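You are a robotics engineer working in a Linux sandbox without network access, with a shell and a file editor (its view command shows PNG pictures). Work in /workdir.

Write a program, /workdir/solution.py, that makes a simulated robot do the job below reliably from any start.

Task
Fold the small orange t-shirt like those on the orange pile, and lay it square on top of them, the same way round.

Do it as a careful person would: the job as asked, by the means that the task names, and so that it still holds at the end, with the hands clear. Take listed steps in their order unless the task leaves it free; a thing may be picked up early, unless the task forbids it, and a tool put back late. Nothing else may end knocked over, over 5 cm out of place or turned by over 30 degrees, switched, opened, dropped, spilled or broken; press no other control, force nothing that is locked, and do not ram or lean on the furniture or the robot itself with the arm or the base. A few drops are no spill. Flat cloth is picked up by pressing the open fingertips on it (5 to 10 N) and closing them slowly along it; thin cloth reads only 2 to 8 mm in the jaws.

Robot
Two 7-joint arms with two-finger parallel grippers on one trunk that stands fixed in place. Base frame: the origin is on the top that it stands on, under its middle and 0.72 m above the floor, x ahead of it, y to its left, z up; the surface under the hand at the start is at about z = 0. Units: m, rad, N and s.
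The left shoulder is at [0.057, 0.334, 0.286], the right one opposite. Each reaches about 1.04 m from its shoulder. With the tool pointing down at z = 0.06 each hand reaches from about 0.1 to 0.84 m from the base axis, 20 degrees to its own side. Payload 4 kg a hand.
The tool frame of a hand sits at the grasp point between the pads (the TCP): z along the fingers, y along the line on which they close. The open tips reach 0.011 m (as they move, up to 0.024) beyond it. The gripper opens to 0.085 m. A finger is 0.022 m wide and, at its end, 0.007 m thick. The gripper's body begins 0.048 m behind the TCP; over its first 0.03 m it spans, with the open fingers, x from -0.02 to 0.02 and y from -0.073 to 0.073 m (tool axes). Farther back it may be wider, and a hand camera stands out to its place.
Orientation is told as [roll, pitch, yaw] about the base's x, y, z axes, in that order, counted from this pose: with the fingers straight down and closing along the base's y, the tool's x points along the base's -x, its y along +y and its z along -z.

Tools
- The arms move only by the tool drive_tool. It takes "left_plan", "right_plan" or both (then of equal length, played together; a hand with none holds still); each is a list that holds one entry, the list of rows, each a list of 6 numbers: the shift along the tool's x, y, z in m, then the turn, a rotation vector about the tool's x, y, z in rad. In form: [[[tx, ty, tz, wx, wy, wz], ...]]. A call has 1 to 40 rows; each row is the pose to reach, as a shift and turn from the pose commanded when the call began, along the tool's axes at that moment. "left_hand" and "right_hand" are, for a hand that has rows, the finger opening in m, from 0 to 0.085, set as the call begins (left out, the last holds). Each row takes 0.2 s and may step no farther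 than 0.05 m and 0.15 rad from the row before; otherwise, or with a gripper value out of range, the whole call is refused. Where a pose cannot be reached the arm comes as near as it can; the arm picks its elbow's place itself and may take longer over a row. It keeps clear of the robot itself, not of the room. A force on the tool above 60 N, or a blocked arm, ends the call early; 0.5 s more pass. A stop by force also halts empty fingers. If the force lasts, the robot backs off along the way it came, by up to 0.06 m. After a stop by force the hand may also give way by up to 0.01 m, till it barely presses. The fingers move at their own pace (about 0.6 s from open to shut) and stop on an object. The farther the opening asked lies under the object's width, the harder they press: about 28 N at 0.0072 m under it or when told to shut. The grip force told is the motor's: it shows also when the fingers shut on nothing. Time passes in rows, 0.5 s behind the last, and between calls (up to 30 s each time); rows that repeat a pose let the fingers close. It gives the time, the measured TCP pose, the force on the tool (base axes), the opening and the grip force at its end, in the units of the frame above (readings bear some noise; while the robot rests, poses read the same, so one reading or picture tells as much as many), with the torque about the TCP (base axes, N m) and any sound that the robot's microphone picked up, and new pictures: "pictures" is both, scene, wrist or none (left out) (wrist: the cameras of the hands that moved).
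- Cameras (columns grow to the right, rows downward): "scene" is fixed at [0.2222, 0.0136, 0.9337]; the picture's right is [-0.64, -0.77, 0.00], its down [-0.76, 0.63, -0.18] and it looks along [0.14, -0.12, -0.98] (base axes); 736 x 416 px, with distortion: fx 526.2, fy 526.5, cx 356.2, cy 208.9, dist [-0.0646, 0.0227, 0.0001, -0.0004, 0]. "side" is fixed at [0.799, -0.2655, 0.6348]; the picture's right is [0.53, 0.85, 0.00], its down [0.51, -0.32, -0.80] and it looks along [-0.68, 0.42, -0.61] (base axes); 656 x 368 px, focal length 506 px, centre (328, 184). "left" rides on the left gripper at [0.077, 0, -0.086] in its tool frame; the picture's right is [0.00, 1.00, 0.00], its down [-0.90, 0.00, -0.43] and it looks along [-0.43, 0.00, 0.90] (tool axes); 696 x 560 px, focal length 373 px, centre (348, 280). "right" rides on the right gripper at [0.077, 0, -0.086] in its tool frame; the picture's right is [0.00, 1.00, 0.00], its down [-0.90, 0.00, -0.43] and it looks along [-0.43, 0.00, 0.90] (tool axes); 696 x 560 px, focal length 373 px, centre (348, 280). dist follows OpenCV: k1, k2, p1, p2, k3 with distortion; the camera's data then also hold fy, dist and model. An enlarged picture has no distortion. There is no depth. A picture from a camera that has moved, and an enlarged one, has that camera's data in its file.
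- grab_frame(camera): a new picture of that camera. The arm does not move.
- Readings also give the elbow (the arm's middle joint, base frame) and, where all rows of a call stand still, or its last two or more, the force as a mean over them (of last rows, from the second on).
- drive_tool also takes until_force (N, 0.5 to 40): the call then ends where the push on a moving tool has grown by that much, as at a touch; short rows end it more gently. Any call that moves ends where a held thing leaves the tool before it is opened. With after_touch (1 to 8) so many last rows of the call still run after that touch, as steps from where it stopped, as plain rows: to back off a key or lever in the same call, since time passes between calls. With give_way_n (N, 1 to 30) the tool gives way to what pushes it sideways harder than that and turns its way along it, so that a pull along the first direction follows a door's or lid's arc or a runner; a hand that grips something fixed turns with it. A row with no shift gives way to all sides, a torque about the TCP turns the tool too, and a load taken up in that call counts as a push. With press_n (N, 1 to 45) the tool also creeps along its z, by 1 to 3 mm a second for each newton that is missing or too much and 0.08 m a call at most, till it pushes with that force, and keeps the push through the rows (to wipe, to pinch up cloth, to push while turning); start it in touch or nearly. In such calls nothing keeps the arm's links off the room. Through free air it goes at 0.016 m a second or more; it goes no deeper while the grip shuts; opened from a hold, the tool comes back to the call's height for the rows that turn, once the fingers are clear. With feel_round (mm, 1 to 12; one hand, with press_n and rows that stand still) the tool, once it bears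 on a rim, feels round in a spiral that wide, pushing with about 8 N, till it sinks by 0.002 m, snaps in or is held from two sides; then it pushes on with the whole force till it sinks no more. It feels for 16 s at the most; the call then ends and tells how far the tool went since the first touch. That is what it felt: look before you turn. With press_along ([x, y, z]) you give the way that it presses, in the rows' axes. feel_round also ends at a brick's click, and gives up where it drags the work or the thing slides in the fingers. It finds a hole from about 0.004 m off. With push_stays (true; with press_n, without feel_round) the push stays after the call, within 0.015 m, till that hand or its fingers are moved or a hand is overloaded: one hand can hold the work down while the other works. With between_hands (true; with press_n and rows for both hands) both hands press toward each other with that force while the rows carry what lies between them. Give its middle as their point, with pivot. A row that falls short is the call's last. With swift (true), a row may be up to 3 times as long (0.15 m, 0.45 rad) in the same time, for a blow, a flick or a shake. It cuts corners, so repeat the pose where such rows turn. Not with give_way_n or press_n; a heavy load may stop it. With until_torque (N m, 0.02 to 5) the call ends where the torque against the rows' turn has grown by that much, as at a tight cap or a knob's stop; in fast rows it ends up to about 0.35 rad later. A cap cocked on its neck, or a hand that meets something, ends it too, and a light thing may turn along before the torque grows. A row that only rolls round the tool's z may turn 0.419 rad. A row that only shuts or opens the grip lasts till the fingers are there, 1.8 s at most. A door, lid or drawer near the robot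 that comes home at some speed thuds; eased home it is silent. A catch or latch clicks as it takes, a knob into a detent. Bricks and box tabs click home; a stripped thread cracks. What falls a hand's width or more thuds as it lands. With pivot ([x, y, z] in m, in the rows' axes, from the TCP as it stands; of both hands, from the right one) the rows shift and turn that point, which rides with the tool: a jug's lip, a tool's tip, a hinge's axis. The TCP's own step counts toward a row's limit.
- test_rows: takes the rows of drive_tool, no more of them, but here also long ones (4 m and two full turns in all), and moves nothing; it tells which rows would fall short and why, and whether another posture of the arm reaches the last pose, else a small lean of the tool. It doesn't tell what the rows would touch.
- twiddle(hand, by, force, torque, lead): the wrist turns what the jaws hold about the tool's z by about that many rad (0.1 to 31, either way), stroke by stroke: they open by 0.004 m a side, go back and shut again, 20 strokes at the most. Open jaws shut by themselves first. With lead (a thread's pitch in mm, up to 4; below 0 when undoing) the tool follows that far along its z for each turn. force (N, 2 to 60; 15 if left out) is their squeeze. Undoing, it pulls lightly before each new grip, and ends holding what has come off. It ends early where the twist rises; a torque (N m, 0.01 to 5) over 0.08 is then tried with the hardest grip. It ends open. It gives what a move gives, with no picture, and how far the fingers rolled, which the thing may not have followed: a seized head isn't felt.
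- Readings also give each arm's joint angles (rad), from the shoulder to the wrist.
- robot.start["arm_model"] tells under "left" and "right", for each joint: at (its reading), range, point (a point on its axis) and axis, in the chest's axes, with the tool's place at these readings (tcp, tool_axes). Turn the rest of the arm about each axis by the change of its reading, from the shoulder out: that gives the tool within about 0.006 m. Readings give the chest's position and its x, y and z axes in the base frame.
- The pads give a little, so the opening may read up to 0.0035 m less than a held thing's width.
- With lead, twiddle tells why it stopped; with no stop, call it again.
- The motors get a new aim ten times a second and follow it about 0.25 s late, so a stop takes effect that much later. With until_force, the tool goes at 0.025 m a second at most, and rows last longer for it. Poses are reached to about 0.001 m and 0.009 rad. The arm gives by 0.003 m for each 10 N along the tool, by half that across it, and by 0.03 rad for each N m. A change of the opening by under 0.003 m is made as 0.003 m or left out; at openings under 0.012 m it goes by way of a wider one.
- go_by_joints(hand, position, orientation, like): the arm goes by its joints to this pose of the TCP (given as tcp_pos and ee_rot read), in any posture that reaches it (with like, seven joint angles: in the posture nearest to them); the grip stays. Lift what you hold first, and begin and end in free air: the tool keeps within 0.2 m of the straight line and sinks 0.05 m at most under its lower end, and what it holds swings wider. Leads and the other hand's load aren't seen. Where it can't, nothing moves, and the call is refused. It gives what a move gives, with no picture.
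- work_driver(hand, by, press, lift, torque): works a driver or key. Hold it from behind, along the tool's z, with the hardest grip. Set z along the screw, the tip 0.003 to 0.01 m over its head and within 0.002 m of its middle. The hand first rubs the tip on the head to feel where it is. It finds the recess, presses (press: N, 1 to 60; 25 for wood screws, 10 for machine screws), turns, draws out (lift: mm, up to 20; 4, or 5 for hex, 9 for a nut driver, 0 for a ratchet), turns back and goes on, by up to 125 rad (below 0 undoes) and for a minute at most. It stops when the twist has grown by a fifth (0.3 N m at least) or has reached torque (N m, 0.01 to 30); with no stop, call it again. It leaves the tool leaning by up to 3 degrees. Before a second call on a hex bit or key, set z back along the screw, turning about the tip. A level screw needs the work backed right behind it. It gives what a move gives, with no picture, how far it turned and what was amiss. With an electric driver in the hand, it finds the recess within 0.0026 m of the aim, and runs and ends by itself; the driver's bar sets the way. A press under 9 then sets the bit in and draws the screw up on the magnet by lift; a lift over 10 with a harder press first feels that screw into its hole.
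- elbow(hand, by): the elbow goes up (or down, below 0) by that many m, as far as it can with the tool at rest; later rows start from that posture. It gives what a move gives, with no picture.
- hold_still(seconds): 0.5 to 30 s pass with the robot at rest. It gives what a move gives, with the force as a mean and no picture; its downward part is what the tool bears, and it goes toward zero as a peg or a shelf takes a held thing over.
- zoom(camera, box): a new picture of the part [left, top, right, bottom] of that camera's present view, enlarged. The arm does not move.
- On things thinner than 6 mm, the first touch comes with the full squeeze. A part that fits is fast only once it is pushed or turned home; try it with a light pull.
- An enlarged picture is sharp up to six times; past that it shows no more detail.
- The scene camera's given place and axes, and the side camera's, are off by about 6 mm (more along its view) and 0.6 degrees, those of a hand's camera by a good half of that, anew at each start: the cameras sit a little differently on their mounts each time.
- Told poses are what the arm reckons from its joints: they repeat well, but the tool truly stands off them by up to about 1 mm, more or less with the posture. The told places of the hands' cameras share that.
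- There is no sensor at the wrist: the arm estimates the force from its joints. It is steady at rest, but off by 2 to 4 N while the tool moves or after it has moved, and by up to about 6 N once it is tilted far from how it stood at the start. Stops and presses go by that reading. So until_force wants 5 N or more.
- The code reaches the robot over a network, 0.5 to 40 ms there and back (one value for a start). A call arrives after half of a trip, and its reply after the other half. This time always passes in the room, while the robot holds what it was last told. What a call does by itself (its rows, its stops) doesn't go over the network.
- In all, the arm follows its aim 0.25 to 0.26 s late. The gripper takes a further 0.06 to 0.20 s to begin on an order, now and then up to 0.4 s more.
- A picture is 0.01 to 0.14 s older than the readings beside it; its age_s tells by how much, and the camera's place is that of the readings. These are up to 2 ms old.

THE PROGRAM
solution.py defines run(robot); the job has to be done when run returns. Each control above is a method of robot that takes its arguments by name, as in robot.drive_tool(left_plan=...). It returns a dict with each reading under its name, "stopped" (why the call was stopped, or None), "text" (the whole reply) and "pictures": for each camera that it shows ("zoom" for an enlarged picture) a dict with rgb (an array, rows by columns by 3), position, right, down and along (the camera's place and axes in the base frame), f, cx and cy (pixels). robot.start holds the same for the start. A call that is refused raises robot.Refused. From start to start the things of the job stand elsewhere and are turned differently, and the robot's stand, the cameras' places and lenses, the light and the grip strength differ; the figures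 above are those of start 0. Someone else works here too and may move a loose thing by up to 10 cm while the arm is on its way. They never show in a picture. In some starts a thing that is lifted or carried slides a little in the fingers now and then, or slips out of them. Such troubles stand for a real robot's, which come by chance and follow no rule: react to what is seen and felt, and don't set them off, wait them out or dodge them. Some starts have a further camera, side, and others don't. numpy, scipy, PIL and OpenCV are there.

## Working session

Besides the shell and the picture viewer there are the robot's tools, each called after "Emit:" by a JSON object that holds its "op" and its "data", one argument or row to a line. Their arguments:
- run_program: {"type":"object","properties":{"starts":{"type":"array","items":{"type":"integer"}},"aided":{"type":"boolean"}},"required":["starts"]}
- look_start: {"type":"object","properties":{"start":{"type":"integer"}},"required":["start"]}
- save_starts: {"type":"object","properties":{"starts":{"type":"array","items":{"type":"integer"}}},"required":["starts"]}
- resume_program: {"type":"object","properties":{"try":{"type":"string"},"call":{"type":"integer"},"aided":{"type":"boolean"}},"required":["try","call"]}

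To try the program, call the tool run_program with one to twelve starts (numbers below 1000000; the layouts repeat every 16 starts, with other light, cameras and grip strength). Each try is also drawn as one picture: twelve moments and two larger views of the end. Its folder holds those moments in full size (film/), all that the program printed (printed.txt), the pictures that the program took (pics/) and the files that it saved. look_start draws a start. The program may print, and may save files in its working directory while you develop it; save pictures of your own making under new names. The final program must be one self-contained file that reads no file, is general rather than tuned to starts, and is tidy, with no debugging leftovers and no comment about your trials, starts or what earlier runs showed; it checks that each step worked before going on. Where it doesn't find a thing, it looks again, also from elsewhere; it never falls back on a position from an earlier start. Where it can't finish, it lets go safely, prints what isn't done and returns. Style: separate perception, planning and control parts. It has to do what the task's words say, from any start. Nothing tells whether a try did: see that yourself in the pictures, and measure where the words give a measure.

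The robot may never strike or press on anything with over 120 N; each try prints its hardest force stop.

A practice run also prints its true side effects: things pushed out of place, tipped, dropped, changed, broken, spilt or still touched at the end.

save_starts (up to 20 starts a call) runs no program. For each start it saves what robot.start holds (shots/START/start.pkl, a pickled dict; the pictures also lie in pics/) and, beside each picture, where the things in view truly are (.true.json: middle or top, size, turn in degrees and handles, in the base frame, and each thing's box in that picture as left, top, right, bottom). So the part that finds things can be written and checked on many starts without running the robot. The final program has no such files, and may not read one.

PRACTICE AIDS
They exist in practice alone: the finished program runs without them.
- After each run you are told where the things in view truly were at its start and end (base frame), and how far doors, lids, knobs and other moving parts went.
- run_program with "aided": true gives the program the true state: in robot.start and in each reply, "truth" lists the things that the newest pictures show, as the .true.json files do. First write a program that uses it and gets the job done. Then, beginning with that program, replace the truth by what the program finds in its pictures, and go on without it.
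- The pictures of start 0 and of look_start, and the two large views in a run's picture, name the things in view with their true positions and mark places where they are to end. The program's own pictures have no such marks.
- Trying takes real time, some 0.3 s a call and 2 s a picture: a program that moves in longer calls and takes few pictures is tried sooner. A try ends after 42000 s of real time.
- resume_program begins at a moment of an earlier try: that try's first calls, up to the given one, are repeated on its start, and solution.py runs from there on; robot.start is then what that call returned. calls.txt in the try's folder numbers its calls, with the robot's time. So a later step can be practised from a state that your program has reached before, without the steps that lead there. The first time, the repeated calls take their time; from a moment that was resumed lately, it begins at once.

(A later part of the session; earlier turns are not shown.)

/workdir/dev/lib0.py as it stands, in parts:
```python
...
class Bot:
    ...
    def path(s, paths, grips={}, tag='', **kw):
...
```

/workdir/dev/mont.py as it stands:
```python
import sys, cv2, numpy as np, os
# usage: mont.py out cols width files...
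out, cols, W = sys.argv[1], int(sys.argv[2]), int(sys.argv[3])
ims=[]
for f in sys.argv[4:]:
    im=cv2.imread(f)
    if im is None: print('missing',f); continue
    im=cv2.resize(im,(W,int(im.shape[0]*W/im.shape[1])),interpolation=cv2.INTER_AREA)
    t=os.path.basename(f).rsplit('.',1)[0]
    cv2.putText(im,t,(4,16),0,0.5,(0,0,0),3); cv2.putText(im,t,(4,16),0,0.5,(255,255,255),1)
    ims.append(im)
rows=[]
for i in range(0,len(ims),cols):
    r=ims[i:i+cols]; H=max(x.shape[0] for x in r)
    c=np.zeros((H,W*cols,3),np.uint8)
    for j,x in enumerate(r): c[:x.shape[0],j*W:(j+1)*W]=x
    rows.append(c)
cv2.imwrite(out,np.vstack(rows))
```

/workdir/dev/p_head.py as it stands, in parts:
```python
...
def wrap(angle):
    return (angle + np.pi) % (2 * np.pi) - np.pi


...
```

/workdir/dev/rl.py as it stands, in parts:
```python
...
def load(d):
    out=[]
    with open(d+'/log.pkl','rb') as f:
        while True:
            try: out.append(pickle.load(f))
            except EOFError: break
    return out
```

```bash
cd /workdir/dev && cat p_fit.py p_ctl0.py e5.py viz.py rl.py
```

```text
# --------------------------------------------------------------------------- perception: the shirt's outline

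# The shirt's pattern, in m: across from its middle, and down from the collar's tips.
HALF_PATTERN = [(0.0, 0.016), (0.03, 0.012), (0.052, 0.0), (0.066, 0.011), (0.155, 0.046), (0.2, 0.072),
                (0.252, 0.114), (0.202, 0.19), (0.164, 0.175), (0.16, 0.425)]
PATTERN = np.array(HALF_PATTERN + [(-x, y) for x, y in HALF_PATTERN[:0:-1]])
LENGTH, HALF_WIDTH = 0.425, 0.16
PRINT_AT = np.array([0.0, 0.145])


def evenly(polygon, spacing):
    """Points at even distances round a closed polygon."""
    closed = np.vstack([polygon, polygon[:1]])
    run = np.r_[0, np.cumsum(np.linalg.norm(np.diff(closed, axis=0), axis=1))]
    at = np.linspace(0, run[-1], max(8, int(run[-1] / spacing)), endpoint=False)
    return np.stack([np.interp(at, run, closed[:, i]) for i in (0, 1)], 1)


class Shape:
    """A region of the plane given by its outline, with its signed distance (below 0 inside)."""
    CELL = 0.002

    def __init__(self, outline):
        outline = np.asarray(outline, float)
        self.area = cv2.contourArea(outline.astype(np.float32), oriented=True)
        self.outline, self.area = (outline, self.area) if self.area > 0 else (outline[::-1], -self.area)
        self.corner = outline.min(0) - 0.1
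        mask = np.zeros(((outline.max(0) + 0.1 - self.corner) / self.CELL).astype(int), np.uint8)
        cv2.fillPoly(mask, [np.round((outline - self.corner)[:, ::-1] / self.CELL * 16).astype(np.int32)], 1, shift=4)
        self.middle = self.corner + np.argwhere(mask).mean(0) * self.CELL
        field = ndimage.distance_transform_edt(1 - mask) - ndimage.distance_transform_edt(mask)
        self.field = (ndimage.gaussian_filter(field - 0.5 * np.sign(field) + 0.5, 0.7) * self.CELL).astype(np.float32)

    def distance(self, points):
        cells = ((np.asarray(points) - self.corner) / self.CELL).astype(np.float32)
        flat = cells.reshape(-1, 2)
        grid = np.resize(flat, ((len(flat) + 1023) // 1024, 1024, 2))
        values = cv2.remap(self.field, grid[..., 1], grid[..., 0], cv2.INTER_LINEAR, borderMode=cv2.BORDER_REPLICATE)
        return values.ravel()[:len(flat)].reshape(cells.shape[:-1])

    def sides(self, tolerance, hull=False):
        """The outline as straight pieces (start, end), counter-clockwise."""
        points = self.outline.astype(np.float32)
        points = cv2.approxPolyDP(cv2.convexHull(points) if hull else points, tolerance, True)[:, 0].astype(float)
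        return list(zip(points, np.roll(points, -1, 0)))

    def outward(self, point):
        """The direction out of the region at a point near its outline."""
        ring = heading(np.linspace(0, 2 * np.pi, 24, endpoint=False)).T
        return unit(self.distance(point + 0.015 * ring) @ ring)


FLAT = Shape(PATTERN)
RIM = evenly(FLAT.outline, 0.025)


# A lay is the pattern turned, shifted and then folded over along straight creases, one after the other:
# the numbers [turn, x, y] and for each crease [direction of its outward normal, its distance from the origin].

def creases_of(lays):
    return [(np.stack([np.cos(lays[:, k]), np.sin(lays[:, k])], 1)[:, None], lays[:, k + 1, None])
            for k in range(3, lays.shape[1], 2)]


def turned(points, angles):
    c, s = np.cos(angles)[:, None], np.sin(angles)[:, None]
    return np.stack([c * points[..., 0] - s * points[..., 1], s * points[..., 0] + c * points[..., 1]], -1)


def beyond(points, normal, offset):
    return points[..., 0] * normal[..., 0] + points[..., 1] * normal[..., 1] - offset


def on_table(lays, pattern_points):
    """Where points of the pattern lie (lay, point, 2)."""
    points = turned(pattern_points[None], lays[:, 0]) + lays[:, None, 1:3]
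    for normal, offset in creases_of(lays):
        points = points - 2 * np.maximum(0, beyond(points, normal, offset))[..., None] * normal
    return points


def layer_distances(lays, points):
    """Signed distance of table points from each layer of the lays (layer, lay, point)."""
    layers = [(points[None], -1.0)]
    for normal, offset in creases_of(lays)[::-1]:
        split = []
        for spot, floor in layers:
            over = beyond(spot, normal, offset)
            split += [(spot, np.maximum(floor, over)), (spot - 2 * over[..., None] * normal, np.maximum(floor, over))]
        layers = split
    return np.array([np.maximum(floor, FLAT.distance(turned(spot - lays[:, None, 1:3], -lays[:, 0])))
                     for spot, floor in layers])


def misfits(lays, shape, edge):
    """How far the seen edge is from each lay's edge, and how far each lay sticks out of what is seen."""
    return np.hstack([layer_distances(lays, edge).min(0), np.maximum(0, shape.distance(on_table(lays, RIM)))])


def misfit_cost(misfit, scale):
    return (misfit ** 2 / (misfit ** 2 + scale ** 2)).sum(1) * 100 / misfit.shape[1]


def refine(lays, shape, edge):
    """Robust Gauss-Newton steps on many lays at once."""
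    size = lays.shape[1]
    nudge = np.diag([0.008, 0.002, 0.002] + [0.008, 0.002] * (size // 2 - 1))
    for scale in (0.03, 0.025, 0.02, 0.015, 0.012, 0.01, 0.008, 0.008):
        misfit = misfits(lays, shape, edge)
        slope = np.stack([misfits(lays + n, shape, edge) - misfit for n in nudge], 2)
        weighted = slope * (1 / (1 + (misfit / scale) ** 2) ** 2)[..., None]
        square = weighted.transpose(0, 2, 1) @ slope + 2e-6 * np.eye(size)
        step = np.linalg.solve(square, weighted.transpose(0, 2, 1) @ misfit[..., None])[..., 0]
        lays = lays - np.clip(step, -10, 10) @ nudge
    return lays, misfit_cost(misfits(lays, shape, edge), 0.008)


def first_guesses(sides, creases):
    """Lays with these creases in which a side of the pattern lies along a seen side."""
    pieces = np.array(sides)
    for angle, offset in creases[::-1]:
        mirrored = pieces - 2 * beyond(pieces, heading(angle), offset)[..., None] * heading(angle)
        pieces = np.vstack([pieces, mirrored[np.abs(mirrored - pieces).max((1, 2)) > 0.03, ::-1]])
    guesses = []
    for start, end in FLAT.sides(0.012):
        along = pieces[:, 1] - pieces[:, 0]
        fits = np.linalg.norm(along, axis=1) < np.linalg.norm(end - start) + 0.13
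        turn = np.arctan2(along[fits, 1], along[fits, 0]) - angle_of(end - start)
        for k, corner in enumerate((start, end)):
            shift = pieces[fits, k] - turned(corner[None, None], turn)[:, 0]
            guesses.append(np.column_stack([turn, shift, np.tile(np.ravel(creases), (len(turn), 1))]))
    return np.vstack(guesses)


class Lay:
    """One reading of how the shirt lies, and how well it agrees with the outline that is seen."""

    def __init__(self, numbers, cost, shape):
        self.numbers, self.cost, self.shape = numbers[None], cost, shape
        self.creases = (len(numbers) - 3) // 2

    def place(self, pattern_points):
        return on_table(self.numbers, np.atleast_2d(pattern_points))[0] + self.shape.middle

    def layers(self, points, within=0.0):
        return (layer_distances(self.numbers, np.atleast_2d(points) - self.shape.middle)[:, 0] < within).sum(0)

    def support(self, pattern_point, reach):
        """The share of the pattern's rim near a point that lies on the seen outline."""
        rim = evenly(FLAT.outline, 0.006)
        rim = rim[np.linalg.norm(rim - pattern_point, axis=1) < reach]
        return float(np.mean(np.exp(-(self.shape.distance(self.place(rim)) / 0.009) ** 2)))


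def read_lays(shape):
    """The best lays with none, one and two creases for a seen outline, the likeliest first."""
    centred = Shape(shape.outline - shape.middle)
    sides = [s for s in centred.sides(0.006) if np.linalg.norm(s[1] - s[0]) > 0.04]
    edge, rough_edge = evenly(centred.outline, 0.012), evenly(centred.outline, 0.03)
    lines, outer = [], []
    for start, end in sorted(centred.sides(0.008, hull=True) + centred.sides(0.012) + sides,
                             key=lambda s: -np.linalg.norm(s[1] - s[0])):
        normal = -left_of(unit(end - start))
        line = (angle_of(normal), float(normal @ start))
        if np.linalg.norm(end - start) > 0.06 and all(
                abs(wrap(line[0] - a)) > 0.2 or abs(line[1] - d) > 0.025 for a, d in lines):
            lines.append(line)
            if np.mean(beyond(edge, normal, line[1]) > 0.015) < 0.12:
                outer.append(line)
    found = []
    for choices in ([[]], [[b] for b in outer], [[a, b] for a in lines[:9] for b in outer[:7] if a != b]):
        kept = []
        for creases in choices:
            guesses = first_guesses(sides, creases)
            kept.append(guesses[np.argsort(misfit_cost(misfits(guesses, centred, rough_edge), 0.025))[:24]])
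        if kept:
            guesses = np.vstack(kept)
            guesses = guesses[np.argsort(misfit_cost(misfits(guesses, centred, edge), 0.025))[:200]]
            lays, costs = refine(guesses, centred, edge)
            found += [Lay(lays[i], costs[i] + 2.5 * len(choices[0]), shape) for i in np.argsort(costs)[:60]]
    distinct = []
    for lay in sorted(found, key=lambda lay: lay.cost):
        marks = lay.place(RIM), lay.place(RIM * [-1, 1])
        if all(lay.creases != other.creases or
               min(np.linalg.norm(m - other.place(RIM), axis=1).mean() for m in marks) > 0.02 for other in distinct):
            distinct.append(lay)
    return distinct


class Bot:
    def __init__(self, robot):
        import time
        self.robot, self.last, self.t0 = robot, robot.start, time.time()
        self.arms = {h: Arm(robot.start if 'arm_model' in robot.start else START, h) for h in HANDS}
        self.at = {h: self.measured(h) for h in HANDS}
        self.note('start')

    def note(self, tag):
        import pickle, time
        with open('log.pkl', 'ab') as f:
            pickle.dump((tag, time.time() - self.t0, {k: v for k, v in self.last.items() if k != 'pictures'}), f)
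        if self.last.get('pictures'):
            self.k = getattr(self, 'k', 0) + 1
            with open(f'shot_{self.k:02d}_{tag}.pkl', 'wb') as f:
                pickle.dump({'pictures': self.last['pictures'], 'truth': self.last.get('truth')}, f)

    def measured(self, hand):
        axes = Rotation.from_euler("xyz", self.last[hand + "_ee_rot"]).as_matrix() @ TOOL_DOWN
        return Way.of_tool(np.array(self.last[hand + "_tcp_pos"]), axes)

    def joints(self, hand):
        return np.array(self.last[hand + "_joint angles"])

    def drive(self, routes, grips=None, tag='', pictures=None, **kw):
        rows = in_rows({h: [self.at[h]] + list(r) for h, r in routes.items()})
        count = len(next(iter(rows.values())))
        for first in range(0, count, 40):
            call = dict(kw)
            for hand in rows:
                tcp, axes = tool_poses([self.at[hand]] + rows[hand][first:first + 40])
                turns = Rotation.from_matrix(axes[0].T @ axes[1:]).as_rotvec()
                call[hand + "_plan"] = [np.hstack([(tcp[1:] - tcp[0]) @ axes[0], turns]).tolist()]
                if grips and hand in grips and first == 0:
                    call[hand + "_hand"] = grips[hand]
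            if pictures and first + 40 >= count:
                call['pictures'] = pictures
            self.last = self.robot.drive_tool(**call)
            self.note(tag)
            ok = not self.last['stopped']
            for hand in rows:
                goal, now = rows[hand][first:first + 40][-1], self.measured(hand)
                now.yaw = goal.yaw + wrap(now.yaw - goal.yaw)
                good = np.linalg.norm(goal.tip - now.tip) < 0.015 and abs(now.yaw - goal.yaw) < 0.06
                self.at[hand] = goal if good and not self.last['stopped'] else now
                ok &= good
            if not ok:
                print('short', tag, self.last['stopped'])
                return False
        return True

    def prepare(self, hand, options, grip=None):
        """Brings the hand to the first pose of the best of these routes."""
        arm, best = self.arms[hand], None
        for route in options:
            rows = [route[0]] + in_rows({hand: route})[hand]
            q = arm.postures(route[0])
            if not len(q):
                continue
            track, cost = arm.follow(q, rows)
            elbow = arm.forward(q)[2][:, 3]
            cost = cost + 0.1 * np.abs(q - self.joints(hand)).max(1) + 3 * np.abs(q[:, 2] + 0.6) * 0.1 + 10 * np.maximum(0, 0.5 - elbow[:, 2])
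            i = np.argmin(cost)
            if best is None or cost[i] < best[0]:
                best = cost[i], route, q[i]
        cost, route, q = best
        tcp, axes = tool_poses(route[:1])
        self.last = self.robot.go_by_joints(hand=hand, position=tcp[0].tolist(), like=q.tolist(),
                                            orientation=Rotation.from_matrix(axes[0] @ TOOL_DOWN).as_euler('xyz').tolist())
        self.last['cost'] = cost
        self.note('joints')
        if cost > 3: print('cost', hand, cost)
        self.at[hand] = route[0]
        return route

    def pinch(self, spots, w=0.04, dz=0.001):
        self.drive({h: [self.at[h].but(xy=p, z=0.05), self.at[h].but(xy=p, z=0.02), self.at[h].but(xy=p, z=dz - fingertip_drop(w), step=0.012)] for h, p in spots.items()}, {h: w for h in spots}, 'down')
        self.drive({h: [self.at[h].but(z=dz)] * 2 for h in spots}, {h: 0.0 for h in spots}, 'shut', pictures='wrist')

    def release(self, hands, w=0.035):
        self.drive({h: [self.at[h], self.at[h], self.at[h].but(z=0.13)] for h in hands}, {h: w for h in hands}, 'release')

    def look(self, hand, xy, z=0.42, tag='look'):
        away = unit(np.array(xy) - self.arms[hand].shoulder[:2])
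        yaw = 0.0
        w = Way(np.array(xy) + 0.05 * heading(yaw), z, yaw, -0.15 * heading(yaw))
        self.prepare(hand, [[w, w]])
        self.drive({hand: [w]}, {hand: 0.085}, tag, pictures='both')

    def shirt(self):
        return [t for t in self.last['truth'] if 'small' in t['name']][0]
def side(b,tag='side'):
    b.last={**b.last,**b.robot.grab_frame(camera='side')}; b.note(tag)
def survey(b,xy=(0.33,0.0)):
    b.drive({'left':[b.at['left'].but(z=0.2),b.at['left'].but(xy=[0.3,0.4],z=0.25)],'right':[b.at['right'].but(z=0.2),b.at['right'].but(xy=[0.35,-0.3],z=0.25)]})
    b.look('right',xy,0.35); T=b.shirt()
    b.drive({'right':[b.at['right'].but(xy=[0.3,-0.36],z=0.3)]})
    return np.array(T['own_corners'])[:,:2],np.array(T['neck'][:2])
def lay_hem(b,c):
    L,R=(c[0],c[1]) if c[0][1]>c[1][1] else (c[1],c[0])
    u=unit(L-R); n=-left_of(u); yaw0=angle_of(u)
    if n@(c[2]-L)<0: n=-n
    A=L-0.014*u+0.008*n; B=R+0.014*u+0.008*n; span=np.linalg.norm(A-B)
    def route(p,s,y):
        y1=y-yaw0+np.pi/2; Y=s*span/2-0.03; ln=np.array([0.35,0])
        return [Way(p,0.12,y),Way(p,0,y),Way([0.33,Y],0.25,y1,ln*.5),Way([0.5,Y],0.43,y1,ln),Way([0.53,Y],0.43,y1,ln),
                Way([0.53,Y],0.36,y1,ln),Way([0.36,Y],0.15,y1,ln*.2),Way([0.15,Y],0.012,y1)]
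    rl=b.prepare('left',[route(A,1,yaw0+np.pi)]); rr=b.prepare('right',[route(B,-1,yaw0)])
    b.pinch({'left':A,'right':B},w=0.03)
    b.drive({'left':rl[2:5],'right':rr[2:5]},tag='hang',pictures='wrist'); side(b)
    b.drive({'left':rl[5:],'right':rr[5:]},tag='lay')
    b.release(HANDS,0.025)
def run(robot):
    b=Bot(robot); T=b.shirt(); c=np.array(T['own_corners'])[:,:2]
    if T['lies_open']>0.75:
        b.look('right',(0.4,0.05),0.2); return
    b.drive({'right':[b.at['right'].but(xy=[0.3,-0.36],z=0.3)]})
    lay_hem(b,c)
    c,n=survey(b)
import sys, glob, pickle, numpy as np, cv2
def proj(pic,P):
    d=np.asarray(P,float)-np.array(pic['position']); z=d@np.array(pic['along']); x=d@np.array(pic['right'])/z; y=d@np.array(pic['down'])/z
    if 'dist' in pic and pic['dist'] is not None:
        k1,k2,p1,p2,k3=pic['dist']; r=x*x+y*y; s=1+k1*r+k2*r*r+k3*r**3
        x,y=x*s+2*p1*x*y+p2*(r+2*x*x),y*s+p1*(r+2*y*y)+2*p2*x*y
    u=pic['cx']+pic['f']*x; v=pic['cy']+pic.get('fy',pic['f'])*y
    return np.where(z>0,u,-1e4),np.where(z>0,v,-1e4)
def top(pic,truth=None,c=(0.35,0.0),size=(0.6,0.68),res=0.0015,z=0.004,label=''):
    H,W=int(size[0]/res),int(size[1]/res)
    X=c[0]+(H/2-np.arange(H))*res; Y=c[1]+(W/2-np.arange(W))*res
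    P=np.stack(np.broadcast_arrays(X[:,None],Y[None],z),-1); u,v=proj(pic,P)
    im=cv2.remap(np.ascontiguousarray(pic['rgb'][:,:,::-1]),u.astype('f4'),v.astype('f4'),cv2.INTER_LINEAR)
    px=lambda p:(int(W/2-(p[1]-c[1])/res),int(H/2-(p[0]-c[0])/res))
    for t in truth or []:
        if 'small' in t['name']:
            for n,p in zip(['h0','h1','s2','s3','n'],t['own_corners']+[t['neck']]):
                cv2.circle(im,px(p),3,(255,0,0),-1); cv2.putText(im,n,(px(p)[0]+4,px(p)[1]),0,0.45,(0,0,0),1)
    cv2.putText(im,label,(4,16),0,0.55,(0,0,0),3); cv2.putText(im,label,(4,16),0,0.55,(255,255,255),1)
    return im
def grid(ims,cols,out='m.png'):
    H=max(i.shape[0] for i in ims); W=max(i.shape[1] for i in ims); R=(len(ims)+cols-1)//cols
    c=np.zeros((R*H,cols*W,3),np.uint8)
    for k,i in enumerate(ims): c[k//cols*H:k//cols*H+i.shape[0],k%cols*W:k%cols*W+i.shape[1]]=i
    cv2.imwrite(out,c)
def shot(d,pat,k=0):
    return pickle.load(open(sorted(glob.glob(f'{d}/shot_*{pat}.pkl'))[k],'rb'))
import pickle
def load(d):
    out=[]
    with open(d+'/log.pkl','rb') as f:
        while True:
            try: out.append(pickle.load(f))
            except EOFError: break
    return out
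```

View /workdir/start0/pics/000_scene.png

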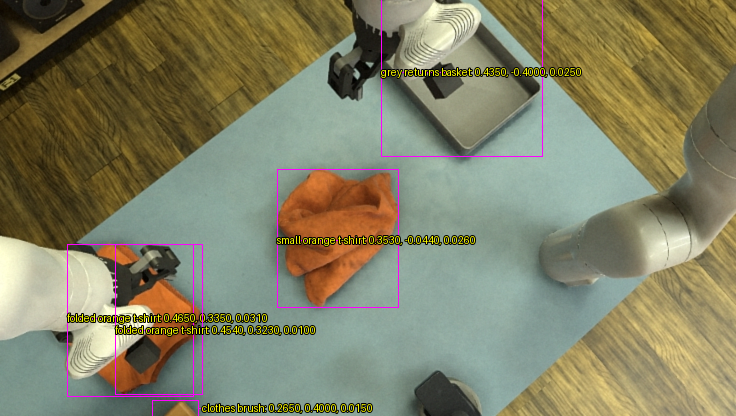

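View /workdir/m.png

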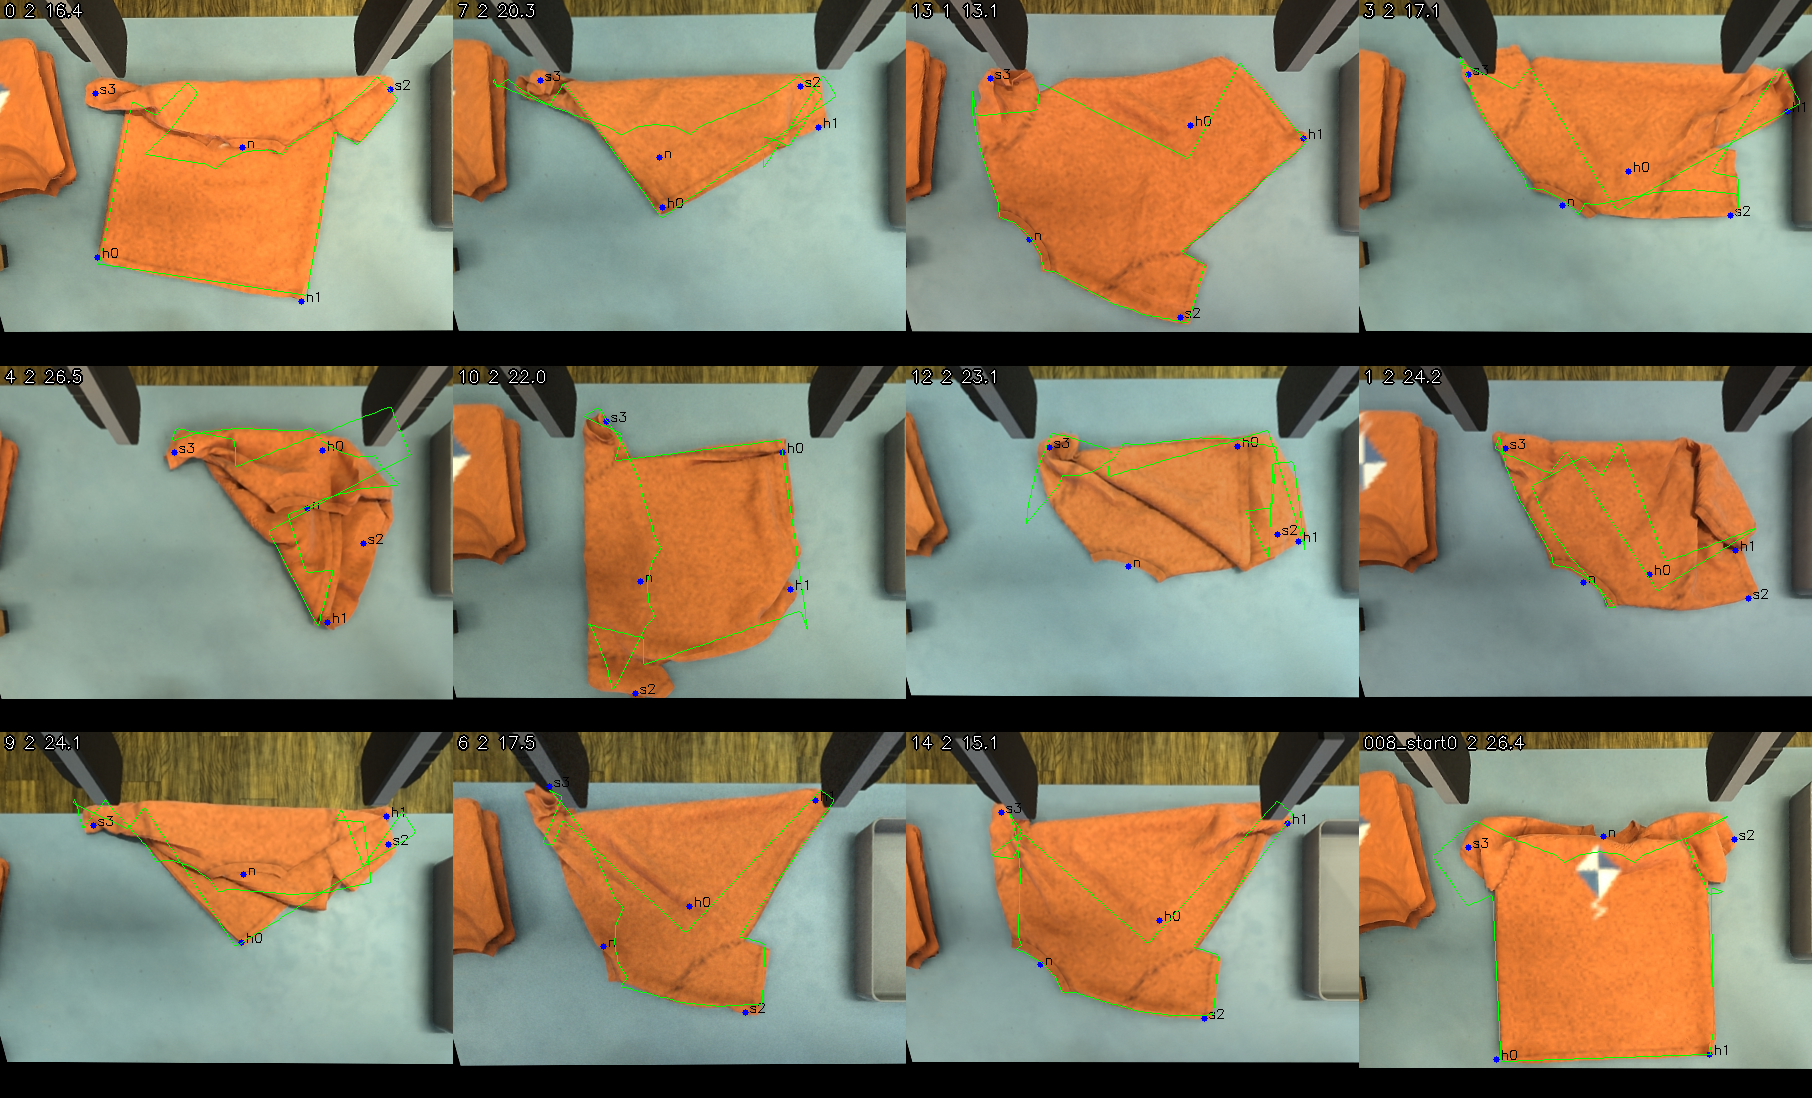

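```bash
cd /workdir/dev && cat e4.py tfit.py fake.py; ls ../runs/007_start0; python3 -c "
import pickle,json
s=pickle.load(open('../shots/0/start.pkl','rb')); print(s.keys()); print(s['pictures'].keys()); print({k:v for k,v in s['pictures']['scene'].items() if k!='rgb'})
"; cat ../shots/0/pics/*scene.true.json | head -c 2500
```

```text
VAR = {(353,-44):0,(333,-18):1,(347,-33):2,(343,-12):3,(374,43):4,(359,-73):5,(315,42):6,(411,-30):7,(299,28):8,(286,16):9,(302,50):10,(356,48):11}
def run(robot):
    b=Bot(robot); T=b.shirt()
    var=min(VAR.items(),key=lambda kv:np.hypot(kv[0][0]-T['centre'][0]*1000,kv[0][1]-T['centre'][1]*1000))[1]
    c=np.array(T['own_corners'])[:,:2]
    a=wrap(angle_of(c[3]-c[2])-np.arctan2(0.173,-0.083))
    g=c[3]+np.array([heading(a),left_of(heading(a))]).T@np.array([-0.018,0.003])
    spin=[0,np.pi/2,np.pi,-np.pi/2][var%4]
    second=[2,0,1][var//4]
    print('var',var,'spin',spin,'second',second)
    b.drive({'right':[b.at['right'].but(xy=[0.3,-0.36],z=0.3)]})
    X=0.30; lean=np.array([0.25,-0.5])
    def route(y):
        y1=y-a+spin
        return [Way(g,0.12,y),Way(g,0,y),Way([X,-0.03],0.3,(y+y1)/2,lean*.6),Way([X,-0.14],0.5,y1,lean),Way([X,-0.14],0.5,y1,lean),
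                Way([X,-0.14],0.44,y1,lean),Way([X,0.04],0.2,y1,lean*.4),Way([X,0.22],0.03,y1)]
    r=b.prepare('left',[route(a+np.pi/2),route(a-np.pi/2)])
    b.pinch({'left':g})
    b.drive({'left':r[2:5]},tag='hang',pictures='wrist')
    b.drive({'left':r[5:]},tag='lay')
    b.release(['left'])
    b.drive({'left':[b.at['left'].but(xy=[0.3,0.4],z=0.25)]})
    b.look('right',[0.3,0.0],0.33)
    # second hold
    c=np.array(b.shirt()['own_corners'])[:,:2]; m=np.array(b.shirt()['centre'][:2])
    A=c[3]+0.012*unit(m-c[3]); B=c[second]+0.012*unit(m-c[second])
    span={2:0.40,0:0.25,1:0.40}[second]; drop={2:0.36,0:0.44,1:0.3}[second]
    yaw0=angle_of(A-B)
    def route2(p,s,y):
        y1=y-yaw0+np.pi/2; Y=s*span/2-0.02; ln=np.array([0.3,0])
        return [Way(p,0.12,y),Way(p,0,y),Way([0.27,Y*.9],0.25,y1,ln*.5),Way([0.17,Y],drop+0.03,y1,ln),Way([0.17,Y],drop+0.03,y1,ln),
                Way([0.17,Y],drop-0.02,y1,ln),Way([0.33,Y],drop/2.4,y1,ln*.4),Way([0.52,Y],0.02,y1)]
    b.drive({'right':[b.at['right'].but(xy=[0.3,-0.36],z=0.3)]})
    rl=b.prepare('left',[route2(A,1,yaw0+np.pi)])
    rr=b.prepare('right',[route2(B,-1,yaw0)])
    b.pinch({'left':A,'right':B})
    b.drive({'left':rl[2:5],'right':rr[2:5]},tag='hang2',pictures='wrist')
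    b.last={**b.last,**robot.grab_frame(camera='side')}; b.note('side')
    b.drive({'left':rl[5:],'right':rr[5:]},tag='lay2')
    b.release(HANDS)
    b.drive({'left':[b.at['left'].but(xy=[0.3,0.4],z=0.25)],'right':[b.at['right'].but(xy=[0.35,-0.3],z=0.25)]})
    b.look('right',[0.33,-0.02],0.33)
import sys,time; sys.path.insert(0,'dev')
from viz import *
exec(open('dev/p_head.py').read()+open('dev/p_fit.py').read())
def sil(pic,T,c,size):
    res=0.0015; im=top(pic,None,c=c,size=size,res=res); f=im.astype(float)+4
    m=(np.log(f[...,2]/f[...,1])>0.35)&(np.log(f[...,1]/f[...,0])>0.3)
    m=cv2.morphologyEx(m.astype('u1'),cv2.MORPH_OPEN,np.ones((3,3)))
    cs=cv2.findContours(m,cv2.RETR_EXTERNAL,cv2.CHAIN_APPROX_NONE)[0]
    k=max(cs,key=cv2.contourArea)[:,0]; H,W=m.shape
    px=lambda p:np.stack([W/2-(p[...,1]-c[1])/res,H/2-(p[...,0]-c[0])/res],-1)
    return Shape(np.stack([c[0]+(H/2-k[:,1])*res,c[1]+(W/2-k[:,0])*res],1)),px
if __name__=='__main__':
  ims=[]
  for s in [0, 7, 13, 3, 4, 10, 12, 1, 9, 6, 14]+['008_start0']:
    x=shot(f'runs/007_start{s}' if isinstance(s,int) else 'runs/'+s,'look',-1); c=(0.38,0); size=(0.55,0.68)
    sh,px=sil(x['pictures']['right'],x['truth'],c,size); t=time.time(); L=read_lays(sh)
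    print(s,'%.1fs'%(time.time()-t),'area %.2f'%(sh.area/FLAT.area),[(l.creases,round(float(l.cost),1)) for l in L[:5]])
    im=top(x['pictures']['right'],x['truth'],c=c,size=size,label=f'{s} {L[0].creases} {L[0].cost:.1f}')
    cv2.polylines(im,[px(L[0].place(evenly(PATTERN,0.005))).astype(np.int32)],True,(0,255,0),1); ims.append(im)
  grid(ims,4)
"""kinematic dry run of solution.py: no cloth"""
import sys, pickle, json, numpy as np, os, time, runpy
from scipy.spatial.transform import Rotation
class Refused(Exception): pass
class Fake:
    Refused=Refused
    def __init__(s,n,M):
        s.M=M; s.start=pickle.load(open(f'/workdir/shots/{n}/start.pkl','rb'))
        T={}
        for c in s.start['pictures']:
            for t in json.load(open(f'/workdir/shots/{n}/pics/000_{c}.true.json'))['things']: T[(t['name'],tuple(t['centre']))]=t
        s.start['truth']=list(T.values())
        s.arms={h:M['Arm'](s.start,h) for h in('left','right')}; s.q={h:np.array([s.start[h+'_joint angles']]) for h in s.arms}
        s.cmd={h:tuple(x[0] for x in s.arms[h].forward(s.q[h])[:2]) for h in s.arms}; s.t=0; s.w={h:0.085 for h in s.arms}
    def reply(s):
        r={k:v for k,v in s.start.items() if k not in('pictures',)}; r['time_s']=s.t
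        for h,a in s.arms.items():
            p,R=a.forward(s.q[h])[:2]; r[h+'_tcp_pos']=p[0].tolist(); r[h+'_ee_rot']=Rotation.from_matrix(R[0]@np.diag([-1.,1,-1])).as_euler('xyz').tolist(); r[h+'_joint angles']=s.q[h][0].tolist(); r[h+'_width']=max(s.w[h],0.004)
        return r
    def gap(s):
        (a,ra),(b,rb)=[s.arms[h].body(s.q[h]) for h in s.arms]
        return (np.linalg.norm(a[0][:,None]-b[0][None],axis=2)-ra[:,None]-rb[None]).min()
    def drive_tool(s,**k):
        P={h:np.array(k[h+'_plan'][0]) for h in s.arms if h+'_plan' in k}; c0=dict(s.cmd)
        for h in P:
            s.w[h]=k.get(h+'_hand',s.w[h])
            X=np.vstack([np.zeros(6),P[h]]); Rr=Rotation.from_rotvec(X[:,3:])
            assert len(P[h])<=40 and np.linalg.norm(np.diff(X[:,:3],axis=0),axis=1).max()<=0.05 and (Rr[:-1].inv()*Rr[1:]).magnitude().max()<=0.15,'row too long'
        for i in range(len(next(iter(P.values())))):
            bad=False
            for h in P:
                p=c0[h][0]+c0[h][1]@P[h][i,:3]; R=c0[h][1]@Rotation.from_rotvec(P[h][i,3:]).as_matrix()
                s.q[h],m=s.arms[h].solve(s.q[h],p,R,6); s.cmd[h]=(p,R)
                if m[0]>0.005: print('FAKE short',h,i,p.round(2),s.q[h].round(2)); bad=True; s.cmd[h]=tuple(x[0] for x in s.arms[h].forward(s.q[h])[:2])
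            if s.gap()<0: print('FAKE collide',round(s.gap(),3),[s.cmd[h][0].round(2) for h in s.arms])
            s.t+=0.2
            if bad: break
        s.t+=0.5; return s.reply()
    def go_by_joints(s,hand,position,orientation,like=None):
        R=Rotation.from_euler('xyz',orientation).as_matrix()@np.diag([-1.,1,-1]); s.cmd[hand]=(np.array(position),R)
        s.q[hand]=s.arms[hand].solve(np.array([like]),np.array(position),R,6)[0]; s.t+=4
        if s.gap()<0: print('FAKE collide j',round(s.gap(),3))
        return s.reply()
    def grab_frame(s,camera): return s.reply()
    def hold_still(s,seconds): return s.reply()
if __name__=='__main__':
    os.makedirs('/tmp/fake',exist_ok=True); os.chdir('/tmp/fake')
    M=runpy.run_path('/workdir/solution.py')
    for n in map(int,sys.argv[1:]):
        f=Fake(n,M); t=time.time(); print('--',n); M['run'](f); print('sim',round(f.t),'cpu',round(time.time()-t,1))
calls.txt
film
film.png
log.pkl
pics
printed.txt
shot_01_start.pkl
shot_02_shut.pkl
shot_03_hang.pkl
shot_04_look.pkl
shot_05_shut.pkl
shot_06_hang2.pkl
shot_07_side.pkl
shot_08_look.pkl
solution.py
dict_keys(['stopped', 'text', 'time_s', 'left_tcp_pos', 'left_ee_rot', 'left_wrist_force', 'left_wrist_torque', 'left_width', 'left_gripper_force', 'left_joint angles', 'left_elbow', 'right_tcp_pos', 'right_ee_rot', 'right_wrist_force', 'right_wrist_torque', 'right_width', 'right_gripper_force', 'right_joint angles', 'right_elbow', 'chest position', 'chest axes', 'pictures', 'arm_model'])
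dict_keys(['scene', 'right', 'left', 'side'])
{'position': array([0.2222, 0.0136, 0.9337]), 'right': array([-0.6373, -0.7706,  0.    ]), 'down': array([-0.7578,  0.6266, -0.1818]), 'along': array([ 0.1401, -0.1159, -0.9833]), 'f': 526.2, 'cx': 356.2, 'cy': 208.9, 'fy': 526.5, 'dist': array([-0.0646,  0.0227,  0.0001, -0.0004,  0.    ]), 'model': 'radial', 'age_s': 0.027}
{"time_s": 0.0, "things": [{"name": "small orange t-shirt", "centre": [0.353, -0.044, 0.026], "corners": [[0.459, -0.094, 0.005], [0.425, 0.026, 0.031], [0.266, 0.059, 0.007], [0.305, -0.148, 0.008]], "top_z": 0.073, "own_corners": [[0.336, -0.036, 0.001], [0.363, -0.097, 0.001], [0.38, -0.135, 0.005], [0.297, 0.038, 0.001]], "lies_open": 0.24, "neck": [0.338, -0.158, 0.001], "box": [277, 169, 398, 307]}, {"name": "folded orange t-shirt", "centre": [0.465, 0.335, 0.031], "size": [0.189, 0.229, 0.021], "yaw": 102.0, "tilt": 0, "foot_top_z": [0.021, 0.042], "box": [67, 244, 193, 396]}, {"name": "folded orange t-shirt", "centre": [0.454, 0.323, 0.01], "size": [0.189, 0.229, 0.021], "yaw": 99.0, "tilt": 0, "foot_top_z": [-0.002, 0.022], "box": [115, 244, 202, 394]}, {"name": "clothes brush", "centre": [0.265, 0.4, 0.015], "size": [0.135, 0.042, 0.03], "yaw": 96.0, "tilt": 0, "foot_top_z": [0.0, 0.03], "box": [152, 400, 198, 429]}, {"name": "grey returns basket", "centre": [0.435, -0.4, 0.025], "size": [0.19, 0.25, 0.05], "yaw": 90.0, "tilt": 0, "foot_top_z": [0.0, 0.05], "box": [381, -6, 542, 156]}]}
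```

```bash
cd /workdir
python3 -c "
import sys; sys.path.insert(0,'dev'); from rl import *
for s in [0,7,4,12,1,9]:
    L=load(f'runs/007_start{s}')
    print(s,[(t,[round(r[h+'_wrist_force'][2]) for h in('left','right')],[round(r[h+'_width']*1000,1) for h in('left','right')]) for t,_,r in L if t in('down','shut')])
L=load('runs/007_start0'); p=0;q=0
for t,rt,r in L: print(t,round(r['time_s']-q,1),round(rt-p),end=' | '); p=rt;q=r['time_s']
print(); print(L[3][2]['text'][:900])
"
python3 dev/mont.py m.png 2 800 shots/5/pics/000_scene.png shots/5/pics/000_side.png shots/15/pics/000_scene.png shots/0/pics/000_side.png 2>&1 | tail -1; ls shots/5/pics
```

```text
0 [('down', [7, 1], [41.1, 85.3]), ('shut', [10, 1], [4.1, 85.3]), ('down', [6, 7], [40.5, 40.1]), ('shut', [7, 6], [6.5, 4.1])]
7 [('down', [10, -1], [41.2, 85.2]), ('shut', [10, -1], [3.6, 85.2]), ('down', [14, 9], [39.6, 48.8]), ('shut', [10, 9], [6.0, 6.4])]
4 [('down', [8, -1], [40.3, 85.3]), ('shut', [8, -1], [4.0, 85.3]), ('down', [5, 10], [40.0, 39.7]), ('shut', [6, 7], [6.5, 4.7])]
12 [('down', [10, -1], [39.9, 85.2]), ('shut', [10, -1], [3.6, 85.2]), ('down', [14, 10], [41.1, 40.5]), ('shut', [14, 9], [5.1, 4.8])]
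1 [('down', [9, 3], [40.0, 85.1]), ('shut', [8, 3], [3.3, 85.1]), ('down', [11, 16], [40.7, 40.7]), ('shut', [11, 15], [5.3, 4.0])]
9 [('down', [10, 0], [40.7, 85.1]), ('shut', [10, 0], [4.1, 85.1]), ('down', [5, 7], [40.0, 40.3]), ('shut', [5, 10], [6.7, 4.8])]
start 0.0 0 |  4.3 12 | joints 6.6 16 | down 1.5 43 | shut 0.9 55 | hang 3.6 167 | lay 3.7 175 | release 1.9 65 |  1.6 6 | joints 3.7 11 | look 0.8 5 |  4.5 12 | joints 12.4 30 | joints 15.0 41 | down 1.5 28 | shut 1.4 79 | hang2 2.8 152 | side 0.0 4 | lay2 3.5 139 | release 2.1 39 |  2.3 6 | joints 11.9 26 | look 1.3 5 | 
time_s: 12.4
left_tcp_pos: [0.2789, 0.0404, 0.0261]
left_ee_rot: [-0.007, -0.002, 1.572]
left_wrist_force: [0.5, -0.1, 6.7]
left_wrist_torque: [0.14, -0.38, 0.21]
left_width: 0.0411
left_gripper_force: 1.4
left_joint angles: [0.674, 0.66, -0.347, 2.128, 0.538, 0.436, 0.122]
left_elbow: [0.264, 0.175, 0.619]
right_tcp_pos: [0.2999, -0.3598, 0.3245]
right_ee_rot: [0.002, -0.002, 0.0]
right_wrist_force: [-0.5, 1.4, 0.9]
right_wrist_torque: [-0.35, 0.0, -0.04]
right_width: 0.0853
right_gripper_force: 0.0
right_joint angles: [0.681, -0.229, 0.637, 1.96, 0.136, 1.367, 3.058]
right_elbow: [-0.0071, -0.3931, 0.6969]
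left joints allow a turn about the tool's z of: [3.665, -4.887]
chest position: [-0.0, 0.0, 0.2857]
chest axes: [[1.0, 0.0, 0.0001], [0.0, 1.0, 0.0], [-0.0001, 0.0, 1.0]]
000_left.json
000_left.png
000_left.true.json
000_right.json
000_right.png
000_right.true.json
000_scene.json
000_scene.png
000_scene.true.json
000_side.json
000_side.png
000_side.true.json
```

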